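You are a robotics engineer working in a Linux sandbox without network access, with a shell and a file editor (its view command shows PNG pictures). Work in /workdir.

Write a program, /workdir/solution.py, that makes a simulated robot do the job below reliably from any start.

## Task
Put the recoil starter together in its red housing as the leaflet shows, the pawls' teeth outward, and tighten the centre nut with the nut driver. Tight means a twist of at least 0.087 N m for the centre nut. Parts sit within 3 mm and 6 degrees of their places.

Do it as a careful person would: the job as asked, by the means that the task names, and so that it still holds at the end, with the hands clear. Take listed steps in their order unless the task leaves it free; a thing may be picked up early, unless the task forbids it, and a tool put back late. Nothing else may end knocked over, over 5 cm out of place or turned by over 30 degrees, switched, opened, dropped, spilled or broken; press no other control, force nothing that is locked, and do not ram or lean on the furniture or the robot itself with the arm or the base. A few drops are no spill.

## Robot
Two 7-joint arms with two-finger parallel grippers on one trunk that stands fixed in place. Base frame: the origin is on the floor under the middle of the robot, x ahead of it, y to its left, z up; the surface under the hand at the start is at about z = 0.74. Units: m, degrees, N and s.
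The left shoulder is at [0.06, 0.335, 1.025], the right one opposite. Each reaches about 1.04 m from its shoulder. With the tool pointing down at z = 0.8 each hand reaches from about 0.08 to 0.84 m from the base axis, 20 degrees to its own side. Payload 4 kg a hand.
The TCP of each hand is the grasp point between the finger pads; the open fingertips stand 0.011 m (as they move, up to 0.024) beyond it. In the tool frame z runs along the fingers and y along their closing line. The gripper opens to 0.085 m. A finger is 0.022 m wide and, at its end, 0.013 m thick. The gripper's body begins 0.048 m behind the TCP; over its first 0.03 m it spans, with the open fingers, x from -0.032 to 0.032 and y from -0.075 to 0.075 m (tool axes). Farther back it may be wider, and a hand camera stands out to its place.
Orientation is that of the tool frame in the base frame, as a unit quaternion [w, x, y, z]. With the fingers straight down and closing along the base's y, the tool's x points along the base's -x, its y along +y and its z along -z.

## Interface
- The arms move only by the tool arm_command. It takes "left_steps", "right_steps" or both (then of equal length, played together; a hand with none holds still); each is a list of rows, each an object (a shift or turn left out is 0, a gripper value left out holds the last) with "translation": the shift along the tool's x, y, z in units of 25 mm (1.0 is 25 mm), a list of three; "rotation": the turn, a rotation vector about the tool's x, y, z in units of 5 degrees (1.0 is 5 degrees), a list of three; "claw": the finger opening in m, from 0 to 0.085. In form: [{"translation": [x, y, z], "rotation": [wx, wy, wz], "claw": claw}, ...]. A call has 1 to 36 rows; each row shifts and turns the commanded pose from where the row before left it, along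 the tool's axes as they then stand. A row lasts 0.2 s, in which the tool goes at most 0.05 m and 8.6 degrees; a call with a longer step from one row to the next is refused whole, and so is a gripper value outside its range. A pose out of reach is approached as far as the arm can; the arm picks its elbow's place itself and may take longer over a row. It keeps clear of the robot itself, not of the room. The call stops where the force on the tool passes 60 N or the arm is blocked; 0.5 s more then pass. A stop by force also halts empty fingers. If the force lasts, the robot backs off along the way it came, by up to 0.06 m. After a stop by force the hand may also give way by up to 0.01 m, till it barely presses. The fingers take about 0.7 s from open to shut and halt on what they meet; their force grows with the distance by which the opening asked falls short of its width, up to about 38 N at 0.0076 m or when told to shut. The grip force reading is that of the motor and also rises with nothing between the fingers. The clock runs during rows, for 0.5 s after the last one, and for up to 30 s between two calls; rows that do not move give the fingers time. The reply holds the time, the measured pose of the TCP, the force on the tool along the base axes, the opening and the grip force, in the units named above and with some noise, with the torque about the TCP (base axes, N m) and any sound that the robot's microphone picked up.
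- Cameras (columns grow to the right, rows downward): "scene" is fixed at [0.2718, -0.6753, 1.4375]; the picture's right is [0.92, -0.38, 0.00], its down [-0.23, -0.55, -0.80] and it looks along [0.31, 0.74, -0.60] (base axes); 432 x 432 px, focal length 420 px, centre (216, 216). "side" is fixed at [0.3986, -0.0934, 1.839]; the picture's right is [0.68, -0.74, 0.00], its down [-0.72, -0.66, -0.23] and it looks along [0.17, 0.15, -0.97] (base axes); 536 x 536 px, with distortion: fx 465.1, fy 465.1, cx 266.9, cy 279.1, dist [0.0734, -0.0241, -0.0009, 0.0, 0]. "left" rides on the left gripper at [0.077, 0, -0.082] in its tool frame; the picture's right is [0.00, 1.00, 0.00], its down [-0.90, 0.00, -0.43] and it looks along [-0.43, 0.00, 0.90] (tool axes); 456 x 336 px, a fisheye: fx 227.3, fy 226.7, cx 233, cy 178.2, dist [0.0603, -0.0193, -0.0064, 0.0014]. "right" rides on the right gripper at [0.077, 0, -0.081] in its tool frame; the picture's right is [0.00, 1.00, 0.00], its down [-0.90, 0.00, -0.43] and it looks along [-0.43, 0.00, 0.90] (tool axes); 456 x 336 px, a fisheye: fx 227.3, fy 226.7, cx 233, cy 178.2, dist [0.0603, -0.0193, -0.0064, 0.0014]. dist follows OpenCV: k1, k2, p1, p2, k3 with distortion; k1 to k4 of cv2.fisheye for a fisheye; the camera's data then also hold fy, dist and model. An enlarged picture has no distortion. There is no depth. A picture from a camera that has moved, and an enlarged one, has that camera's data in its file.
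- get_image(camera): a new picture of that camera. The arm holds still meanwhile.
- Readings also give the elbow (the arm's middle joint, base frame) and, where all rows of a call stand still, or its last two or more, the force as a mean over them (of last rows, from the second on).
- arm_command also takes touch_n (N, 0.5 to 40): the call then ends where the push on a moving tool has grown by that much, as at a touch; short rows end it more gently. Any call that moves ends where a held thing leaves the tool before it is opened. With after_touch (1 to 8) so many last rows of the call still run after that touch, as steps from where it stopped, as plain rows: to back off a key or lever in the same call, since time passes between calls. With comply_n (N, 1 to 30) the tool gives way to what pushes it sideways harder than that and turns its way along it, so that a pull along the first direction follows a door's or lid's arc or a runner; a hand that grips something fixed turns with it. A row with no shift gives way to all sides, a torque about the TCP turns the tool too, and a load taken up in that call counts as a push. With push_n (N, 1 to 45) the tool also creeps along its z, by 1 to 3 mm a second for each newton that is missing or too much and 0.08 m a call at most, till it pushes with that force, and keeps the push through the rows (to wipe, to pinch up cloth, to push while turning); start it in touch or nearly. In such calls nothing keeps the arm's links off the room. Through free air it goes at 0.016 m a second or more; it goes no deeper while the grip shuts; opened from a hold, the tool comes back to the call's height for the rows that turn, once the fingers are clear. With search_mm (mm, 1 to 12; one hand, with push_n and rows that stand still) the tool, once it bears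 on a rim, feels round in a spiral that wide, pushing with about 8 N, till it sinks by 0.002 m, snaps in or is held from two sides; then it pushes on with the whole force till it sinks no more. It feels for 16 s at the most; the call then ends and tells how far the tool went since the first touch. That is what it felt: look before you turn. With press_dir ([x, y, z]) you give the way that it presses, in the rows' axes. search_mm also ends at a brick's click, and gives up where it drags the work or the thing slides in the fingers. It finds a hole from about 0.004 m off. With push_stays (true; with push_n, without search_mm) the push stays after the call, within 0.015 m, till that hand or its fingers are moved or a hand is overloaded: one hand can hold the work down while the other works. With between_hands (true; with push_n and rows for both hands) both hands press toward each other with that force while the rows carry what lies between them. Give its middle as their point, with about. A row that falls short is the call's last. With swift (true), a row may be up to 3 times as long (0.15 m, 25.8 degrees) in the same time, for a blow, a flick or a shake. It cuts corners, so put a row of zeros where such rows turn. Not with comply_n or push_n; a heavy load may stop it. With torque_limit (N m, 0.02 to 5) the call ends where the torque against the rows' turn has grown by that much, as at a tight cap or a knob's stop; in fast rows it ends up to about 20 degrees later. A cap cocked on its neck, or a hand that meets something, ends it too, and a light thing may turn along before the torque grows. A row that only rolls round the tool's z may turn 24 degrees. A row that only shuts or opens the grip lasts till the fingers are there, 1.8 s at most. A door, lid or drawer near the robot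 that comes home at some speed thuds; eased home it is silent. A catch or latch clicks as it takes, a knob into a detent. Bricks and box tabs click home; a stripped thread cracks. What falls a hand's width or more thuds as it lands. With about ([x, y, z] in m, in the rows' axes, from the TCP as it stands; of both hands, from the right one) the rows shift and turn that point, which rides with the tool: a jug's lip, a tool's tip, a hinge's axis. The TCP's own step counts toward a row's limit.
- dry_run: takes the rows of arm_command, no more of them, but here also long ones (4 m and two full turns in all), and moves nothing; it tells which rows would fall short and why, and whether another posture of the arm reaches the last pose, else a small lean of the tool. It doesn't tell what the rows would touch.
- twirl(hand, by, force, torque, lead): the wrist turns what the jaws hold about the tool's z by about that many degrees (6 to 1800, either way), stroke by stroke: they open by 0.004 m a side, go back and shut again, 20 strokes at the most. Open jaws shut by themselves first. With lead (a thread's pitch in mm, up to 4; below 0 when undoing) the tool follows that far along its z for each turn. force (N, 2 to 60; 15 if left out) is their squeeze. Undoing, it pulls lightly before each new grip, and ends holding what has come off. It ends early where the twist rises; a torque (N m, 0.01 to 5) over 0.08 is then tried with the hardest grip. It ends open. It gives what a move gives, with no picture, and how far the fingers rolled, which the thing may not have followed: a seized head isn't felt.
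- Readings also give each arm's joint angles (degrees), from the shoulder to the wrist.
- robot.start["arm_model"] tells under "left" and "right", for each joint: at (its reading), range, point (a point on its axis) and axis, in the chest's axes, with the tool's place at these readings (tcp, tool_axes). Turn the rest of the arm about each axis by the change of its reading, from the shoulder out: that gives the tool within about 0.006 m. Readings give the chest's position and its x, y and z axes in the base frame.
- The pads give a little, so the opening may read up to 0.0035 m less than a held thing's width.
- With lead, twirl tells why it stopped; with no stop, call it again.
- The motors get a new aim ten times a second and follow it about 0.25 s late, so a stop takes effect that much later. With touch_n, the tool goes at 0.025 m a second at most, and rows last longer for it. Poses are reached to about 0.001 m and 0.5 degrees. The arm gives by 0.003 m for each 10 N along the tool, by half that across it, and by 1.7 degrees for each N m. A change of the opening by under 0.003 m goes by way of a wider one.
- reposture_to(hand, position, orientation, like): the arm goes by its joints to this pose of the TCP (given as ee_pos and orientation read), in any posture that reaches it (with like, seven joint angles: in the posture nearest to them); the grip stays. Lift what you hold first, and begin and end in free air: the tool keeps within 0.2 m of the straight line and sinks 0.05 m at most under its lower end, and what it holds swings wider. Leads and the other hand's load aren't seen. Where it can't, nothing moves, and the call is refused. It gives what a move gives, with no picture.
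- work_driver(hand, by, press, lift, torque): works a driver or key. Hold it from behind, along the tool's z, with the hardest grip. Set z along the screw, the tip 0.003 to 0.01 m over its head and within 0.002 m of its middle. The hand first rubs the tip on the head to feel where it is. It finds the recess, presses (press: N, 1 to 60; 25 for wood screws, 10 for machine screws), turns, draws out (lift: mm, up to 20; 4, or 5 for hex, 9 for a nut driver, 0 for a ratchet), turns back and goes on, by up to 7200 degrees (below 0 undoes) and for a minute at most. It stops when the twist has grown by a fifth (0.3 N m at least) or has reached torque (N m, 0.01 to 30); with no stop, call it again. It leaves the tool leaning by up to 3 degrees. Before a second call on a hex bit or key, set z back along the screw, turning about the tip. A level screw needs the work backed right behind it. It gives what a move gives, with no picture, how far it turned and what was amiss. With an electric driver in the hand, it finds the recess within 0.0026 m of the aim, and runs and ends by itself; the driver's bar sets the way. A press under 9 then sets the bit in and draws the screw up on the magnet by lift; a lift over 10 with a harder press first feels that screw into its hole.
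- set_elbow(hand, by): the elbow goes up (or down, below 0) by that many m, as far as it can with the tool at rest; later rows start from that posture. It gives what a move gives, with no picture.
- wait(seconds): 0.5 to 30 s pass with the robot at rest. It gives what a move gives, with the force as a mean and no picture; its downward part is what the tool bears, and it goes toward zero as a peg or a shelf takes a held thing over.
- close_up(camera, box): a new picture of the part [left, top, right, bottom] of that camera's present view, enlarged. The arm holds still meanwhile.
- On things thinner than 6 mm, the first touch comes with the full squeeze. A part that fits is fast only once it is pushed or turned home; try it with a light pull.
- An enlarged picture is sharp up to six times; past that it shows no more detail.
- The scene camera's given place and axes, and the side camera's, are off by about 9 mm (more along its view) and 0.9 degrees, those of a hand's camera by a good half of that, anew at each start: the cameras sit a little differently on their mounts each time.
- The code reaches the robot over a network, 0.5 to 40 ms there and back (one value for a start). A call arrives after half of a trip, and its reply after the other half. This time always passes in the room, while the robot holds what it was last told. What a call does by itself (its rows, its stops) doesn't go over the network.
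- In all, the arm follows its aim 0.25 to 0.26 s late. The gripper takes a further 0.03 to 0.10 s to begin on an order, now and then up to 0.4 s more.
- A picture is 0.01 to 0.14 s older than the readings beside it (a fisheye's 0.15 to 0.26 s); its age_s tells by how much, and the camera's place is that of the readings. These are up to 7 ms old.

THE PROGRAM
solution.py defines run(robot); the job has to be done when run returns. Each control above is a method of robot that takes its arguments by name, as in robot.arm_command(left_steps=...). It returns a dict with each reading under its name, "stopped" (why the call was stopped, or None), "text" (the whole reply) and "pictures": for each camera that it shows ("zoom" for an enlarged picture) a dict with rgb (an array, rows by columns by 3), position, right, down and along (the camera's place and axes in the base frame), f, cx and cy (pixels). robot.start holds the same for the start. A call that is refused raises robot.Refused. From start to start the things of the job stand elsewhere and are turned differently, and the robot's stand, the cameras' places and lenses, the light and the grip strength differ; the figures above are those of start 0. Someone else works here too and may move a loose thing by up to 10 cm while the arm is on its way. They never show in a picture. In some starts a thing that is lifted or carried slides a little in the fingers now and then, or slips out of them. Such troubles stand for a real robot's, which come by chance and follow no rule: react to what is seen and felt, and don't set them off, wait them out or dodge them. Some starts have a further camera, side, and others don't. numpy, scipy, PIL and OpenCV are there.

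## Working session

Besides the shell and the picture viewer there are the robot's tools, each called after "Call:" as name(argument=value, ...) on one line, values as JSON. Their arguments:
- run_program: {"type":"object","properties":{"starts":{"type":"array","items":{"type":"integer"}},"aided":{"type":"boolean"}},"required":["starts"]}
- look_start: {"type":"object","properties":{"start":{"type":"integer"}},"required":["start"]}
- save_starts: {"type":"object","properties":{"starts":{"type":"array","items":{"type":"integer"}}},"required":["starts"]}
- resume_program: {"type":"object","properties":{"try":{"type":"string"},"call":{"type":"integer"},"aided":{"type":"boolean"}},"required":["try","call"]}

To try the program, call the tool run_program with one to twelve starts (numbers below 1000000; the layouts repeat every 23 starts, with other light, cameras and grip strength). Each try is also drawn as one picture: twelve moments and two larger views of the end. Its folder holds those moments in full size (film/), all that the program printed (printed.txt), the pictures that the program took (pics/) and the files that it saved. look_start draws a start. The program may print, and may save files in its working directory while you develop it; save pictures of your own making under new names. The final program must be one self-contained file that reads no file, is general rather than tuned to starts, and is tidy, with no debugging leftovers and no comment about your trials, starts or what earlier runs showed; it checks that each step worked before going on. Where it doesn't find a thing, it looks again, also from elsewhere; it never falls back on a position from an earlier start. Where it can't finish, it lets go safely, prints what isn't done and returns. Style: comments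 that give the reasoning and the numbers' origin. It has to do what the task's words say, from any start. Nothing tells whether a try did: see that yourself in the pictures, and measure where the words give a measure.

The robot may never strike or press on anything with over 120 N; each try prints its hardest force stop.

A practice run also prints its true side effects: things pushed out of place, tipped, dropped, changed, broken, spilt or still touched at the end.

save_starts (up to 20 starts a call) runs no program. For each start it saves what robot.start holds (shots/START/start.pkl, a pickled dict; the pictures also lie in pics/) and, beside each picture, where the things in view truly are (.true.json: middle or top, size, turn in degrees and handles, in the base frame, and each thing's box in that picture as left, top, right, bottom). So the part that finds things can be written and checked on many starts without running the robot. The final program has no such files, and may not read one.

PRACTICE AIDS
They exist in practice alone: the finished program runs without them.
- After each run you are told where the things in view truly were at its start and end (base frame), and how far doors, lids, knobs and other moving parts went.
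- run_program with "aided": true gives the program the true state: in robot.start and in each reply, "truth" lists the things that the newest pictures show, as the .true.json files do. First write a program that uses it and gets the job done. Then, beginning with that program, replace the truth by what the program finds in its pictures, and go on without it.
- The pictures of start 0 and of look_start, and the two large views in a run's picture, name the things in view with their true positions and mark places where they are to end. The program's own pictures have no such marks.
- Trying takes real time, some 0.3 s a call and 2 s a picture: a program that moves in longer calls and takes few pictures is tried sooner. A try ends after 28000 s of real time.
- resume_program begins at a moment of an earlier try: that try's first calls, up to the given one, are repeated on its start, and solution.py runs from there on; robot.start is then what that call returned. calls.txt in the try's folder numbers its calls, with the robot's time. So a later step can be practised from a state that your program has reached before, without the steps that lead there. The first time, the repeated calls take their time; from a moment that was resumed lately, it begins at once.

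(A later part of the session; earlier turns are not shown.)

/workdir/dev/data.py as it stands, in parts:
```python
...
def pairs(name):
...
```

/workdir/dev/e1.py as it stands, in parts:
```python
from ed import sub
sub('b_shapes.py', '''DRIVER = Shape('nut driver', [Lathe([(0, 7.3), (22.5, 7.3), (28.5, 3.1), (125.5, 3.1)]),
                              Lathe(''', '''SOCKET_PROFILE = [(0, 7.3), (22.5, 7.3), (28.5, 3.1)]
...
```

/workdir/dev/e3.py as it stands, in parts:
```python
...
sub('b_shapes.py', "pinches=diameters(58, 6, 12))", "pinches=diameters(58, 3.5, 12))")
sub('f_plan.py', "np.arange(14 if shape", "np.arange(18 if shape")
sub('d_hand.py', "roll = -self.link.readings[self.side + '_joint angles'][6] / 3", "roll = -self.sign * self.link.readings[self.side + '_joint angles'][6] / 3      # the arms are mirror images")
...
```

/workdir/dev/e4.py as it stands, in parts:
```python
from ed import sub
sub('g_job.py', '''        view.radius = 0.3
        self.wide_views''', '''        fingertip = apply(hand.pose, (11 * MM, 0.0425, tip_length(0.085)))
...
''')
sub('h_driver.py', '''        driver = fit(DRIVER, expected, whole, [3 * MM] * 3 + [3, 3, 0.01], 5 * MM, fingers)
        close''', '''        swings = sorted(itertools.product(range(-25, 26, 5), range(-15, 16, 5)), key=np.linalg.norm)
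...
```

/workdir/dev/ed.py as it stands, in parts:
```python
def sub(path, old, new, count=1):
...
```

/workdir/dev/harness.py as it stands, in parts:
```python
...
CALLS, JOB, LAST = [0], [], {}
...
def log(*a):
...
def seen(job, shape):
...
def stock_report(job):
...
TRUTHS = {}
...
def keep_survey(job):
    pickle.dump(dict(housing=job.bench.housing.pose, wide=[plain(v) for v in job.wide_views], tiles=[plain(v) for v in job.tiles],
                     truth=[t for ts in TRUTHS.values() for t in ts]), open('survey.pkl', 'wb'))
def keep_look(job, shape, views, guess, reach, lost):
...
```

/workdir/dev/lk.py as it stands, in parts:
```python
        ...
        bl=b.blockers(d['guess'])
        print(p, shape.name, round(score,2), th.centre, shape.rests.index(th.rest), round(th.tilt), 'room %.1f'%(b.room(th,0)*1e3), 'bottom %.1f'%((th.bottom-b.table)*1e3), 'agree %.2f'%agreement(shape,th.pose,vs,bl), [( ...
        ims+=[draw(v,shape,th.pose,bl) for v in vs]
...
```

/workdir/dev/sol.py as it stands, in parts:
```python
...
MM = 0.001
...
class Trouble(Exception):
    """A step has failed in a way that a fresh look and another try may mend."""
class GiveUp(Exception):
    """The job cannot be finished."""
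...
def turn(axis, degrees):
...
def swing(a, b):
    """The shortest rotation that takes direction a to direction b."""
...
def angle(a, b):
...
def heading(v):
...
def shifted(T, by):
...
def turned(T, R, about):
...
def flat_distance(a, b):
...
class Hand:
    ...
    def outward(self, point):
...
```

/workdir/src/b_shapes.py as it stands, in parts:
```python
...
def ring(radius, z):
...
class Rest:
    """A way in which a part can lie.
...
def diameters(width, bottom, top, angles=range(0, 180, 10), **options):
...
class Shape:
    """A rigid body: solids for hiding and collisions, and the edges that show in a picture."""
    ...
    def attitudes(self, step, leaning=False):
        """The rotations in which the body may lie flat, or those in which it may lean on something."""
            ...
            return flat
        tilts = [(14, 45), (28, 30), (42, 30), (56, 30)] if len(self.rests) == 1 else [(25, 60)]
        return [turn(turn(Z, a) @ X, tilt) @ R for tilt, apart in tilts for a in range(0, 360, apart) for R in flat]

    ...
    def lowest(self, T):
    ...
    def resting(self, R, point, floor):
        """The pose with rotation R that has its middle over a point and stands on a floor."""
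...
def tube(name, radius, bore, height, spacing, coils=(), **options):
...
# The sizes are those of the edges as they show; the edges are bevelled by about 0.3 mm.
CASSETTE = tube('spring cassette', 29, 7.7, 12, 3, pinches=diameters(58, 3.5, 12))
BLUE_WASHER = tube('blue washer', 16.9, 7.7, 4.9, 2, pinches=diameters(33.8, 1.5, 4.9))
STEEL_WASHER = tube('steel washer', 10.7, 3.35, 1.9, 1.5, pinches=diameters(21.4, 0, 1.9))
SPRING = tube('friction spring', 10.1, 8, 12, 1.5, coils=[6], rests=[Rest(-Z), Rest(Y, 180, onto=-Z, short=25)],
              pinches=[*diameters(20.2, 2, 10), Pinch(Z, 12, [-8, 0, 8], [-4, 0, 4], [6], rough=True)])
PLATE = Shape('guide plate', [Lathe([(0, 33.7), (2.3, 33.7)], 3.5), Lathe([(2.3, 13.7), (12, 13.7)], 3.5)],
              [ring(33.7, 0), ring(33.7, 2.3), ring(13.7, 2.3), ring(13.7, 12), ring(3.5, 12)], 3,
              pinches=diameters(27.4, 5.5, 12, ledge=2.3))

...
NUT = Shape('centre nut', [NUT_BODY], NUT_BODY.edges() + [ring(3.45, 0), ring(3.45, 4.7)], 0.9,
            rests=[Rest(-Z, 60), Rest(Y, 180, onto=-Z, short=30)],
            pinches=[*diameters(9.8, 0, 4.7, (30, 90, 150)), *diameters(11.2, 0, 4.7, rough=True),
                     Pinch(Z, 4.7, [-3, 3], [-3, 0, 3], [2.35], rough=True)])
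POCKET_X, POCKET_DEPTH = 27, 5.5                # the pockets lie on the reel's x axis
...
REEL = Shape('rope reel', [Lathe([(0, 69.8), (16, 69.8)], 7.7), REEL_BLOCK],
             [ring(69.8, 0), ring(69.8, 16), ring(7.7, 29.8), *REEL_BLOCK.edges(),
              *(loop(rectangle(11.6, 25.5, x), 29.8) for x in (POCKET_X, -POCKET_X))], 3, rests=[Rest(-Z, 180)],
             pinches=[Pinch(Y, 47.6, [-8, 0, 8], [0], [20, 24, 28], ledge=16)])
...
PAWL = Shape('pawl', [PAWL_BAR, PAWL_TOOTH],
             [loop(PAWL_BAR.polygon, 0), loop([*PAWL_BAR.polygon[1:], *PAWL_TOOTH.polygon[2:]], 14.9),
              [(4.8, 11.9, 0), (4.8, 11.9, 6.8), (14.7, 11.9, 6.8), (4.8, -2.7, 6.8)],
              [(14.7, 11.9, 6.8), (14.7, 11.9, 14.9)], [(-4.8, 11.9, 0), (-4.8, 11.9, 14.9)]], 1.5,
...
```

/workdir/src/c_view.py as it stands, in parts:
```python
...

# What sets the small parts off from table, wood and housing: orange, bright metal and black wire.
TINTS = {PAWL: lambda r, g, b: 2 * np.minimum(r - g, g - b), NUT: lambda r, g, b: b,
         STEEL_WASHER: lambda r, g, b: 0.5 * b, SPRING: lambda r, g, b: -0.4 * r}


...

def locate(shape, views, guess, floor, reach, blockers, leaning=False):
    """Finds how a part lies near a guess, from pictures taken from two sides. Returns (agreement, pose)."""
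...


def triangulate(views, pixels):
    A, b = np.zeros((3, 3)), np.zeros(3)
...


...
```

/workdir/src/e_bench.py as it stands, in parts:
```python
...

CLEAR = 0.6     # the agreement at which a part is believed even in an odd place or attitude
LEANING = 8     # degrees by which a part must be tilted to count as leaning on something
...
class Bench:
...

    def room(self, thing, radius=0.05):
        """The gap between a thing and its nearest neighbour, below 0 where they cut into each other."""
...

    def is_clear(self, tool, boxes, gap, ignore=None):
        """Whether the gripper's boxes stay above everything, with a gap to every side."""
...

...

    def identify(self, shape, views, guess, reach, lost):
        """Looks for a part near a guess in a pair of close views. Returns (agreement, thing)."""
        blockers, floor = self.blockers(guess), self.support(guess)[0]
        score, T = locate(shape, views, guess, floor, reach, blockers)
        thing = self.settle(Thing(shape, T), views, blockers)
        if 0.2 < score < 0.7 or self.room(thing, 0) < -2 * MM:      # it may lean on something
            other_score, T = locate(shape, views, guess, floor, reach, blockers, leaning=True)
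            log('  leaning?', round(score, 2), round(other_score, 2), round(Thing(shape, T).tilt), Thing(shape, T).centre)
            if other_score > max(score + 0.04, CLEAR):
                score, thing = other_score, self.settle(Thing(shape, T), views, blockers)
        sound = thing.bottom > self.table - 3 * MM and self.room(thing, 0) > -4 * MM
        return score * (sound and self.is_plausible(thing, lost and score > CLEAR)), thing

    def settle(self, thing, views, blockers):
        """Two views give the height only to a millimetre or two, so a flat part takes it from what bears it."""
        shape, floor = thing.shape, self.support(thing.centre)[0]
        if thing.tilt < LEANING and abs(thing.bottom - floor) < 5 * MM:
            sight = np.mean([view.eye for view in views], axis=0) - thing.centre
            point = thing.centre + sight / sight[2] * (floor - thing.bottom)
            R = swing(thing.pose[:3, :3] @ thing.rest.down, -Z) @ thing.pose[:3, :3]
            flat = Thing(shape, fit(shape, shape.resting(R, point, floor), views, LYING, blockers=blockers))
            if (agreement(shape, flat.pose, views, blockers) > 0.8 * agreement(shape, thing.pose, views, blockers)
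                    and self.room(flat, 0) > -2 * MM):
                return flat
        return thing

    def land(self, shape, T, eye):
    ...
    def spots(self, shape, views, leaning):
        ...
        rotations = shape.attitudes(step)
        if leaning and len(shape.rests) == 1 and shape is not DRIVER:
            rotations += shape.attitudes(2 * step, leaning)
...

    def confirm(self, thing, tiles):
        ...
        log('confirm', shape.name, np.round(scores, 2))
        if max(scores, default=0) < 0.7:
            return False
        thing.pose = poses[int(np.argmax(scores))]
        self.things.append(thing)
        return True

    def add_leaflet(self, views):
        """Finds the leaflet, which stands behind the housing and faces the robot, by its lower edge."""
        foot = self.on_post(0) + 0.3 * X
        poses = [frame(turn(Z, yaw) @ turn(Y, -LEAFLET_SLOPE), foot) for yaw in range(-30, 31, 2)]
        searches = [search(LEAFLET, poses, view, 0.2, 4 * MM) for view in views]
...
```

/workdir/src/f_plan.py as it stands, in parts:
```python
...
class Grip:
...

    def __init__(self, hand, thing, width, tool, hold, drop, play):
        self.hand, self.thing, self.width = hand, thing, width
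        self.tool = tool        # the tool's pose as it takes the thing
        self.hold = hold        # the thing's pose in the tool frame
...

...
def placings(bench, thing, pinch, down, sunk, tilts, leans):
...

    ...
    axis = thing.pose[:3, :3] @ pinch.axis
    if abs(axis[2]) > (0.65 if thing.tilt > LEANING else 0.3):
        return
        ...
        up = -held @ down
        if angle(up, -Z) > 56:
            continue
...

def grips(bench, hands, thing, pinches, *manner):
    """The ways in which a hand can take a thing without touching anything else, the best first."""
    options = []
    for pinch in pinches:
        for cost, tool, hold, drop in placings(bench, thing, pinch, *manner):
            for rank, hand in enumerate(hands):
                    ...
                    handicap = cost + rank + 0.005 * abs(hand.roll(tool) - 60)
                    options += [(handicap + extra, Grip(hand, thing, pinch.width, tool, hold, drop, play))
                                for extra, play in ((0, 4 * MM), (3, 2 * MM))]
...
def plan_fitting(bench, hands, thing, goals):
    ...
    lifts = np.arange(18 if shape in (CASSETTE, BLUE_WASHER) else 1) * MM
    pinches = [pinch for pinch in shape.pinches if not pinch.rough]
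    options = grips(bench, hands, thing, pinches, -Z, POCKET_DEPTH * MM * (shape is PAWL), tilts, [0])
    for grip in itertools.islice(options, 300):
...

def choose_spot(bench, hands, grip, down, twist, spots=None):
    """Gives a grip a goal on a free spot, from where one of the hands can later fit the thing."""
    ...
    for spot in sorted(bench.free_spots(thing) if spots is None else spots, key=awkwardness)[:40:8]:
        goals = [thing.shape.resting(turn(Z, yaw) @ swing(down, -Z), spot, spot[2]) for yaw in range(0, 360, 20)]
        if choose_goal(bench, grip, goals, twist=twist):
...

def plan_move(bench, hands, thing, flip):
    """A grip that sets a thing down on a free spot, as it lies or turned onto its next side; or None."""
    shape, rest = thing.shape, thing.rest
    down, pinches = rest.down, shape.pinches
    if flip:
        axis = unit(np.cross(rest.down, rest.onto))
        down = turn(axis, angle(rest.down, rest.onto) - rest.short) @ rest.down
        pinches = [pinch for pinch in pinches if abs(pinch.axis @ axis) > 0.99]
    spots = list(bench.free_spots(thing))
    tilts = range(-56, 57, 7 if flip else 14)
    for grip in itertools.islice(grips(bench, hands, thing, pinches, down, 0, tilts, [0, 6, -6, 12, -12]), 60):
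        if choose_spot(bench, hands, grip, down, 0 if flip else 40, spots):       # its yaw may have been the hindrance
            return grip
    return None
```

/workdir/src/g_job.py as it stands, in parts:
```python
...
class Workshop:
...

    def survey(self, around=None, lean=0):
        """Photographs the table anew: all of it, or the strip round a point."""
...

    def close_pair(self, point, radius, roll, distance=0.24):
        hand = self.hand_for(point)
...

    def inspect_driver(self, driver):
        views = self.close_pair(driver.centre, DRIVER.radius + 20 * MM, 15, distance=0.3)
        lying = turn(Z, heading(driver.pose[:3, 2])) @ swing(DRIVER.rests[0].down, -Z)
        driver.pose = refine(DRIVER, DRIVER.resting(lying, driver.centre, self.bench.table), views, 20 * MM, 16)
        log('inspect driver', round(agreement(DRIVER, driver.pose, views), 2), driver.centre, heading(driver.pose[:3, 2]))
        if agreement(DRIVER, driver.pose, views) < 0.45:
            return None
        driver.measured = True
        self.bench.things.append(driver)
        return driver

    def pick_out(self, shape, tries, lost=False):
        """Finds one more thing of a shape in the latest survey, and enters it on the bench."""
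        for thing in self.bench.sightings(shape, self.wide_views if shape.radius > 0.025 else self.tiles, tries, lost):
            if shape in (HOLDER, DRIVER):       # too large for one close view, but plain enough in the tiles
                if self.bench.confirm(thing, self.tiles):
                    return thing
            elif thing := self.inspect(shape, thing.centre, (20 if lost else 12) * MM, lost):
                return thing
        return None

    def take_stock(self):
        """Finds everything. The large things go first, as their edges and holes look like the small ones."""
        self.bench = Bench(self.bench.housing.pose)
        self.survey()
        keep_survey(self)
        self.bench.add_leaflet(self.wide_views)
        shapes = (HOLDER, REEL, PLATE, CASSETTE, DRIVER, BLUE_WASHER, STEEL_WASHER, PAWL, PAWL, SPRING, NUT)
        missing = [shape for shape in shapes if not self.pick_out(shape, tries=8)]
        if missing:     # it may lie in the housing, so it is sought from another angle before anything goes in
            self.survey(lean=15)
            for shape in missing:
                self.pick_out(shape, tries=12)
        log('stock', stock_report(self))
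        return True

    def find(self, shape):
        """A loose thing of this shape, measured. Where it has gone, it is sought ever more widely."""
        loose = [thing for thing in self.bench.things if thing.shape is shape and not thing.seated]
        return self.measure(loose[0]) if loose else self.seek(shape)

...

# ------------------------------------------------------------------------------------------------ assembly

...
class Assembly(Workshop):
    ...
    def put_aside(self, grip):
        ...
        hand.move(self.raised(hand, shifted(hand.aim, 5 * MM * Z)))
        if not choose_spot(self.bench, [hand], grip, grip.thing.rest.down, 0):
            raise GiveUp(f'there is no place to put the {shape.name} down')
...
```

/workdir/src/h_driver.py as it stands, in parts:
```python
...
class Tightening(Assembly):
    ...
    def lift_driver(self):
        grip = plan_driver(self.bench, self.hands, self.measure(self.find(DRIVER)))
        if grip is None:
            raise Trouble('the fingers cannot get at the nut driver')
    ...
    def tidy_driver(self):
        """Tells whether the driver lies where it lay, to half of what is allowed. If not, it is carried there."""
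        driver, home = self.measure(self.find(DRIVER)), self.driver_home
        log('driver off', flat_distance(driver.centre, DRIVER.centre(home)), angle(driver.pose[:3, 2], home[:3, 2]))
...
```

View /workdir/v/s1.png

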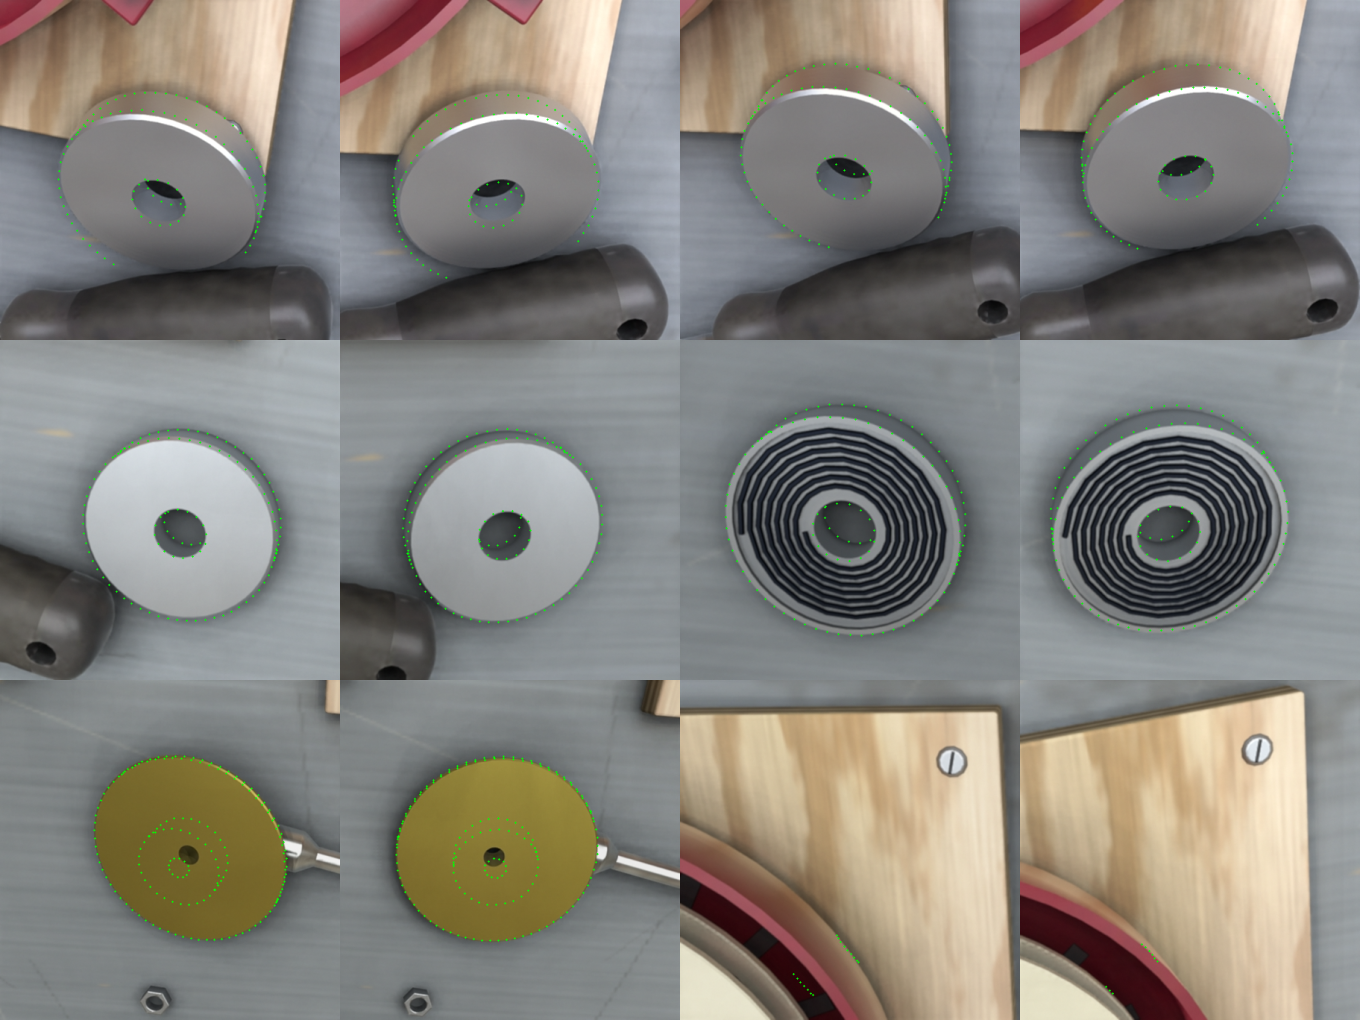

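```bash
cd /workdir/dev && python3 - <<'E'
from ed import sub
# ---- shapes
sub('b_shapes.py', '''CASSETTE = tube('spring cassette', 29, 7.7, 12, 3, pinches=diameters(58, 3.5, 12))
''', '''# A disc that lies upside down topples right way up once it has been turned 25 degrees past standing on its edge.
EITHER_WAY_UP = [Rest(-Z), Rest(Z, onto=-Z, short=65)]
CASSETTE = tube('spring cassette', 29, 7.7, 12, 3, rests=EITHER_WAY_UP,
                pinches=[*diameters(58, 3.5, 12), *diameters(58, 0, 8.5, rough=True)])
COILS = Shape('coils', CASSETTE.solids, [ring(radius, 12) for radius in (14, 18, 22)], 3)      # on the cassette's top
''')
sub('b_shapes.py', '''              [ring(33.7, 0), ring(33.7, 2.3), ring(13.7, 2.3), ring(13.7, 12), ring(3.5, 12)], 3,
              pinches=diameters(27.4, 5.5, 12, ledge=2.3))''', '''              [ring(33.7, 0), ring(33.7, 2.3), ring(13.7, 2.3), ring(13.7, 12), ring(3.5, 12), ring(3.5, 0)], 3,
              rests=EITHER_WAY_UP, pinches=[*diameters(27.4, 5.5, 12, ledge=2.3), *diameters(67.4, 0, 2.3, rough=True)])''')
sub('b_shapes.py', "if len(self.rests) == 1 else [(25, 60)]", "if len(flat) < 50 else [(25, 60)]")
# ---- locate
s = open('/workdir/src/c_view.py').read()
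a, b = s.index('def locate('), s.index('def triangulate(')
s = s[:a] + '''def locate(shape, poses, views, reach, tolerance, tilt, blockers=()):
    """Finds which of some poses a thing has, and where, in pictures from two sides. Returns (agreement, pose) pairs.

    The poses may be off by reach to every side and tilted by some degrees; their height does not matter."""
    centres = np.array([shape.centre(T) for T in poses])
    scores, spots = 0, []
    for view in views:
        maps, shifts = search(shape, poses, view, reach, tolerance, blockers)
        maps = (maps - 0.05 * np.linalg.norm(shifts, axis=2) / reach).reshape(len(poses), -1)      # of twins, the nearer
        scores = scores + maps.max(1)
        spots.append(view.project(centres + shifts.reshape(-1, 3)[maps.argmax(1)]))
    results = [(0.0, poses[0])]
    for i in np.argsort(-scores)[:5]:
        T = shifted(poses[i], triangulate(views, [uv[i] for uv in spots]) - centres[i])
        if abs(T[2, 3] - poses[i][2, 3]) < 70 * MM:
            T = fit(shape, T, views, [3 * MM] * 3 + [tilt, tilt, 10], 2.1 * tolerance, blockers)
            # A few edges would agree by chance, so most of the thing has to be in sight.
            shown, whole = (sum(len(shape.seen(T, view.eye, b)[0]) for view in views) for b in (blockers, ()))
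            results.append((agreement(shape, T, views, blockers) * min(1.0, shown / (0.7 * whole)), T))
    return results


''' + s[b:]
s = s.replace("""NUT: lambda r, g, b: b,
         STEEL_WASHER: lambda r, g, b: 0.5 * b, SPRING: lambda r, g, b: -0.4 * r}""", """NUT: lambda r, g, b: b,
         STEEL_WASHER: lambda r, g, b: 0.5 * b, BLUE_WASHER: lambda r, g, b: 0.5 * (b - r),
         SPRING: lambda r, g, b: -0.4 * r}""").replace("orange, bright metal and black wire", "orange, bright metal, blue and black")
open('/workdir/src/c_view.py', 'w').write(s)
s = open('/workdir/src/e_bench.py').read()
a, b = s.index('    def identify('), s.index('    def settle(')
s = s[:a] + '''    def identify(self, shape, views, guess, reach, lost):
        """Looks for a part near a guess in a pair of close views. Returns (agreement, thing)."""
        blockers, floor = self.blockers(guess), self.support(guess)[0]

        def likeliest(leaning):
            tolerance = max(0.7 * MM, 0.05 * shape.radius * leaning)
            step = min(12, math.degrees(3.4 * tolerance / shape.radius))
            poses = [shape.resting(R, guess, floor) for R in shape.attitudes(step, leaning)]
            results = locate(shape, poses, views, reach, tolerance, 10 if leaning else 3, blockers)
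            return max(results, key=lambda result: result[0] * (shape.lowest(result[1]) > self.table - 4 * MM))

        score, T = likeliest(False)
        if 0.2 < score < 0.7 or self.room(Thing(shape, T)) < -2 * MM:      # it may lean on something
            other_score, other = likeliest(True)
            log('  leaning?', round(score, 2), round(other_score, 2), round(Thing(shape, other).tilt), shape.centre(other))
            if other_score > max(score + 0.04, CLEAR):
                score, T = other_score, other
        if shape is CASSETTE:       # its outline is the same either way up
            up, down = sorted((T, turned(T, turn(T[:3, 0], 180), shape.centre(T))), key=lambda T: -T[2, 2])
            log('  coils', agreement(COILS, up, views, blockers))
            T = up if agreement(COILS, up, views, blockers) > 0.35 else down
        thing = self.settle(Thing(shape, T), views, blockers)
        sound = thing.bottom > self.table - 3 * MM and self.room(thing) > -4 * MM
        return score * (sound and self.is_plausible(thing, lost and score > CLEAR)), thing

''' + s[b:]
a, b = s.index('    def room('), s.index('    def is_clear(')
s = s[:a] + '''    def room(self, thing):
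        """How far a thing is from touching a neighbour, as far as it comes near one; below 0 where they cut."""
        skin = thing.skin()
        return min((min(other.distance(skin).min(), thing.distance(other.skin()).min())
                    for other in self.near(thing.centre, thing.shape.radius, thing)), default=0.0)

''' + s[b:]
s = s.replace("self.room(flat, 0)", "self.room(flat)").replace("self.room(thing, 0)", "self.room(thing)")
s = s.replace("if leaning and len(shape.rests) == 1 and shape is not DRIVER:", "if leaning and shape.height < 0.6 * shape.radius:        # the flat discs look quite different then")
s = s.replace("CLEAR = 0.6 ", "CLEAR = 0.55")
open('/workdir/src/e_bench.py', 'w').write(s)
# ---- planner
sub('f_plan.py', '''    def __init__(self, hand, thing, width, tool, hold, drop, play):
        self.hand, self.thing, self.width = hand, thing, width
''', '''    def __init__(self, hand, thing, width, tool, hold, drop, play, down=-Z):
        self.hand, self.thing, self.width = hand, thing, width
        self.down = down        # the thing's own direction that is to point down as it is let go
''')
sub('f_plan.py', "    if abs(axis[2]) > (0.65 if thing.tilt > LEANING else 0.3):", "    if abs(axis[2]) > (0.65 if thing.tilt > LEANING else 0.3) or pinch.ledge and down[2] > -0.9:")
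sub('f_plan.py', "if angle(up, -Z) > 56:", "if angle(up, -Z) > (62 if thing.shape.radius > 0.025 else 56):      # else the wrist's housing meets the table")
sub('f_plan.py', '''def grips(bench, hands, thing, pinches, *manner):
    """The ways in which a hand can take a thing without touching anything else, the best first."""
    options = []
    for pinch in pinches:
        for cost, tool, hold, drop in placings(bench, thing, pinch, *manner):''', '''def grips(bench, hands, thing, ways, *manner):
    """The grips for some (pinch, down) ways in which a hand touches nothing else, the best first."""
    options = []
    for pinch, down in ways:
        for cost, tool, hold, drop in placings(bench, thing, pinch, down, *manner):''')
sub('f_plan.py', "Grip(hand, thing, pinch.width, tool, hold, drop, play))", "Grip(hand, thing, pinch.width, tool, hold, drop, play, down))")
sub('f_plan.py', '''    pinches = [pinch for pinch in shape.pinches if not pinch.rough]
    options = grips(bench, hands, thing, pinches, -Z, POCKET_DEPTH''', '''    ways = [(pinch, -Z) for pinch in shape.pinches if not pinch.rough]
    options = grips(bench, hands, thing, ways, POCKET_DEPTH''')
sub('f_plan.py', "def choose_spot(bench, hands, grip, down, twist, spots=None):", "def choose_spot(bench, hands, grip, twist, spots=None):")
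sub('f_plan.py', "swing(down, -Z), spot, spot[2])", "swing(grip.down, -Z), spot, spot[2])")
s = open('/workdir/src/f_plan.py').read()
s = s[:s.index('def plan_move(')] + '''def plan_move(bench, hands, thing, flip):
    """A grip that sets a thing down on a free spot, as it lies or turned onto its next side; or None."""
    rest = thing.rest
    ways = [(pinch, rest.down) for pinch in thing.shape.pinches]
    if flip:        # it is turned about the fingers' closing line
        whole = angle(rest.down, rest.onto)
        ways = [(pinch, turn(axis, whole - rest.short) @ rest.down) for pinch, _ in ways for axis in (pinch.axis, -pinch.axis)
                if angle(turn(axis, whole) @ rest.down, rest.onto) < 10]
    spots = list(bench.free_spots(thing))
    tilts = range(-56, 57, 7 if flip else 14)
    for grip in itertools.islice(grips(bench, hands, thing, ways, 0, tilts, [0, 6, -6, 12, -12]), 60):
        if choose_spot(bench, hands, grip, 0 if flip else 40, spots):       # its yaw may have been the hindrance
            return grip
    return None
'''
open('/workdir/src/f_plan.py', 'w').write(s)
sub('g_job.py', "choose_spot(self.bench, [hand], grip, grip.thing.rest.down, 0)", "choose_spot(self.bench, [hand], grip, 0)")
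# ---- stock taking
s = open('/workdir/src/g_job.py').read()
a, b = s.index('    def survey('), s.index('    def close_pair(')
s = s[:a] + '''    def survey(self, lean):
        """Photographs the whole table anew, strip by strip."""
        self.wide_views, self.tiles = [], []
        for y in sorted(np.arange(-0.37, 0.54, 0.18), key=lambda y: -self.hands[0].sign * y):
            self.photograph(np.array([self.bench.on_post(0)[0] + 0.04, y, self.bench.table]), lean)

''' + s[b:]
a, b = s.index('    def inspect_driver('), s.index('# ------------------------------------------------------------------------------------------------ assembly')
s = s[:a] + '''    def inspect_driver(self, driver):
        """Measures the driver near where it is thought to lie and enters it on the bench. None if it is not there."""
        guess, yaw = driver.centre, heading(driver.pose[:3, 2])

        def lying(yaw, pitch=0):
            R = turn(Z, yaw) @ turn(Y, pitch) @ swing(DRIVER.rests[0].down, -Z)
            return DRIVER.resting(R, guess, self.bench.table)

        views = self.close_pair(guess, DRIVER.radius + 20 * MM, 15, distance=0.3)
        pose = refine(DRIVER, lying(yaw), views, 20 * MM, 16)
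        score = agreement(DRIVER, pose, views)
        log('inspect driver', round(score, 2), DRIVER.centre(pose), heading(pose[:3, 2]), seen(self, DRIVER))
        if 0.15 < score < 0.6:      # one end may lie on something, which views from across it show best
            hand = self.hand_for(guess)
            roll = (hand.sign * (yaw - heading(hand.outward(guess))) - 15) % 180 + 15
            views = self.close_pair(guess, DRIVER.radius + 30 * MM, roll, distance=0.3)
            poses = [lying(yaw + a, pitch) for a in range(-12, 13, 3) for pitch in range(-40, 41, 5)]
            other_score, other = max(locate(DRIVER, poses, views, 30 * MM, 2.5 * MM, 5), key=lambda result: result[0])
            log('  leaning?', round(other_score, 2), DRIVER.centre(other), other[:3, 2], keep_look(self, DRIVER, views, guess, yaw, True))
            if other_score > score + 0.04:
                score, pose = other_score, other
        if score < 0.45:
            return None
        driver.pose, driver.measured = pose, True
        self.bench.things.append(driver)
        return driver

    def pick_out(self, shape, former, lost):
        """Finds one more thing of a shape in the latest survey, and enters it on the bench."""
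        bench = self.bench
        for thing in bench.sightings(shape, self.wide_views if shape.radius > 0.025 else self.tiles, 10, lost):
            if shape is DRIVER and lost:
                thing = self.inspect_driver(thing)
            elif shape in (HOLDER, DRIVER):     # too large for one close view, but plain enough in the tiles
                thing = bench.confirm(thing, self.tiles)
            elif same := [t for t in former if t.shape is shape and t.measured and flat_distance(t.centre, thing.centre) < 4 * MM]:
                thing = Thing(shape, same[0].pose)
                bench.things.append(thing)
            else:
                thing = self.inspect(shape, thing.centre, (20 if lost else 12) * MM, lost)
            if thing:
                return thing
        return None

    def take_stock(self, lost=None, leans=(0, 15)):
        """Finds all that is not yet fitted. What is missing is sought again with the cameras leaning."""
        bench = self.bench
        former, bench.things = bench.things, [thing for thing in bench.things if thing is bench.housing or thing.seated]
        # The large things go first, as their edges and holes look like the small ones.
        missing = [HOLDER, REEL, PLATE, CASSETTE, DRIVER, BLUE_WASHER, STEEL_WASHER, PAWL, PAWL, SPRING, NUT]
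        for thing in bench.things[1:]:
            missing.remove(thing.shape)
        for lean in leans:
            if missing:
                self.survey(lean)
                keep_survey(self)
                bench.add_leaflet(self.wide_views)
                missing = [shape for shape in missing if not self.pick_out(shape, former, shape is lost or lean != leans[0])]
        log('stock', stock_report(self))
        return True

    def loose(self, shape):
        return [thing for thing in self.bench.things if thing.shape is shape and not thing.seated]

    def find(self, shape):
        """A loose thing of this shape, measured."""
        for leans in ((0, 15), (25, 8)):
            if not self.loose(shape):
                self.take_stock(shape, leans)
        if not self.loose(shape):
            raise GiveUp(f'the {shape.name} is nowhere to be seen')
        return self.measure(self.loose(shape)[0])

    def measure(self, thing):
        """The thing, seen from close by. If it has gone, others may have been moved too, so all is surveyed anew."""
        if thing.measured:
            return thing
        self.bench.things.remove(thing)
        found = self.inspect_driver(thing) if thing.shape is DRIVER else self.inspect(thing.shape, thing.centre, 25 * MM, True)
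        if not found:
            self.take_stock(thing.shape)
            raise Trouble(f'the {thing.shape.name} was not where it was thought to be')
        return found


''' + s[b:]
open('/workdir/src/g_job.py', 'w').write(s)
sub('e_bench.py', '''        if max(scores, default=0) < 0.7:
            return False
        thing.pose = poses[int(np.argmax(scores))]
        self.things.append(thing)
        return True
''', '''        if max(scores, default=0) < 0.7:
            return None
        thing.pose = poses[int(np.argmax(scores))]
        self.things.append(thing)
        return thing
''')
sub('e_bench.py', '''        foot = self.on_post(0) + 0.3 * X
''', '''        if any(thing.shape is LEAFLET for thing in self.things):
            return
        foot = self.on_post(0) + 0.3 * X
''')
sub('h_driver.py', "self.measure(self.find(DRIVER)))\n        if grip", "self.find(DRIVER))\n        if grip")
sub('h_driver.py', "driver, home = self.measure(self.find(DRIVER)), self.driver_home", "driver, home = self.find(DRIVER), self.driver_home")
E
python3 - <<'E'
s=open('/workdir/dev/harness.py').read()
s=s.replace("open('survey.pkl', 'wb'))","open(f'survey_{CALLS[0]}.pkl', 'wb')); TRUTHS.clear()").replace("truth=[t for ts in TRUTHS.values() for t in ts])","truth=[t for ts in TRUTHS.values() for t in ts], things=[(t.shape.name, t.pose, t.measured, t.seated) for t in job.bench.things])")
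open('/workdir/dev/harness.py','w').write(s)
s=open('/workdir/dev/lk.py').read().replace("b.room(th,0)","b.room(th)"); open('/workdir/dev/lk.py','w').write(s)
E
cd .. ; python3 build.py dev/harness.py dev/r14.py; cd dev; OMP_NUM_THREADS=1 python3 lk.py 042_start10/look_205 042_start10/look_329 042_start23/look_129 042_start23/look_67 042_start23/look_577 042_start23/look_62 042_start23/look_541 042_start23/look_243 042_start10/look_115 2>&1 | tail -30; cat pl.py | head -40
```

```text
  leaning? 0.45 0.56 20 [0.663 0.187 0.754]
  coils 0.06487656516666523
042_start10/look_205 spring cassette 0.0 [0.663 0.187 0.754] 1 20 room -5.2 bottom -0.9 agree 0.56 [([0.662, 0.187, 0.756], 160)] 2s
  leaning? 0.54 0.62 19 [0.662 0.187 0.755]
  coils 0.06677447767211472
042_start10/look_329 spring cassette 0.0 [0.662 0.187 0.755] 1 19 room -5.3 bottom -0.1 agree 0.62 [([0.662, 0.187, 0.756], 160)] 2s
  coils 0.051029262193987124
042_start23/look_129 spring cassette 0.78 [0.713 0.152 0.746] 1 0 room 2.8 bottom -0.0 agree 0.66 [([0.713, 0.151, 0.746], 180)] 0s
  coils 0.9625692536390746
042_start23/look_67 spring cassette 0.85 [0.786 0.216 0.746] 0 0 room 0.0 bottom -0.0 agree 0.83 [([0.786, 0.215, 0.746], 0)] 0s
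042_start23/look_577 guide plate 0.8 [ 0.704 -0.108  0.749] 1 11 room -1.1 bottom 0.3 agree 0.80 [([0.704, -0.108, 0.748], 169)] 0s
042_start23/look_62 guide plate 0.93 [ 0.746 -0.275  0.746] 0 0 room 0.0 bottom -0.0 agree 0.92 [([0.745, -0.275, 0.746], 0)] 0s
042_start23/look_541 guide plate 0.92 [ 0.81  -0.326  0.746] 0 0 room 0.0 bottom -0.0 agree 0.91 [([0.81, -0.326, 0.746], 0)] 0s
  leaning? 0.26 0.83 23 [0.547 0.176 0.781]
042_start23/look_243 rope reel 0.83 [0.547 0.176 0.781] 0 23 room 1.1 bottom 0.4 agree 0.83 [] 31s
  leaning? 0.61 0.54 50 [ 0.514 -0.104  0.744]
042_start10/look_115 centre nut 0.61 [ 0.514 -0.104  0.745] 1 0 room 3.0 bottom -0.0 agree 0.59 [([0.514, -0.104, 0.745], 90)] 2s
from data import *
import time, types; cv2.setNumThreads(1)
SH={v.name:v for v in list(globals().values()) if isinstance(v,Shape)}
def make(s):
    start=pickle.load(open(f'/workdir/shots/{s}/start.pkl','rb'))
    link=Link(types.SimpleNamespace(start=start)); hands=[Hand(link,'left'),Hand(link,'right')]
    L=pickle.load(open(f'bench{s}.pkl','rb')); B=Bench(L[0][1]); B.things+=[Thing(SH[n],T) for n,T in L[1:]]
    return B,hands
def desc(g):
    if g is None: return 'NONE'
    rel=g.goal@inv(g.hold); tip=apply(g.tool,Z*tip_length(g.width))[2]-g.thing.bottom
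    return '%s w%.0f r%.0f>%.0f t%.0f>%.0f tip%.1f u%.0f drop%.1f p%.0f'%(g.hand.side[0],g.width*1e3,g.hand.roll(g.tool),g.hand.roll(rel),angle(g.tool[:3,2],-Z),angle(rel[:3,2],-Z),tip*1e3,apply(g.hold,g.thing.shape.middle)[0]*1e3,g.drop*1e3,g.play*1e3)
SEATS=[(CASSETTE,16),(BLUE_WASHER,28),(REEL,33),(PAWL,0),(PAWL,1),(SPRING,63),(PLATE,75),(STEEL_WASHER,87),(NUT,96)]
if __name__=='__main__':
 for s in [int(a) for a in sys.argv[1:]]:
  B,hands=make(s); print('START',s)
  def move(t,flip):
    t0=time.time(); g=plan_move(B,hands,t,flip); print('   move',t.shape.name,flip,desc(g),g and g.goal[:2,3],round(time.time()-t0))
    if g:
      t.pose=g.goal; r=t.rest if not flip else next(r for r in t.shape.rests if np.allclose(r.down,old.onto))
      t.pose=t.shape.resting(swing(t.pose[:3,:3]@r.down,-Z)@t.pose[:3,:3],t.centre,t.bottom)
    return g
  for t in B.things[1:]:
    old=t.rest
    if flat_distance(t.centre,B.on_post(0))<.08: move(t,old.onto is not None)
  for shape,h in SEATS:
    t=next(t for t in B.things if t.shape is shape and not t.seated)
    if shape is PAWL:
      reel=next(t for t in B.things if t.shape is REEL); goals=[reel.pose@level([0,0,0],180*k)@level([.027,0,.023]) for k in (0,1)]
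      goals=[g for g in goals if all(flat_distance(g[:3,3],o.centre)>.01 for o in B.things if o.seated)]
    else: goals=[level(B.on_post(h),y) for y in ((90,270) if shape is REEL else range(0,360,10))]
    for k in range(5):
      old=t.rest
      if old.onto is not None:
        if not move(t,True) and not move(t,False): break
        continue
      t0=time.time(); g=plan_fitting(B,hands,t,goals); print('  ',shape.name,desc(g),round(time.time()-t0))
      if g: t.pose=g.goal; t.seated=True; break
      if not move(t,False): break
```

```bash
cd /workdir; ls; wc -l src/*.py
```

```text
build.py
dev
mont.py
pics
runs
shots
solution.py
src
src_bak_1
src_bak_2
src_bak_3
start0
v
   104 src/a_head.py
   295 src/b_shapes.py
   288 src/c_view.py
   245 src/d_hand.py
   219 src/e_bench.py
   149 src/f_plan.py
   515 src/g_job.py
   311 src/h_driver.py
  2126 total
```

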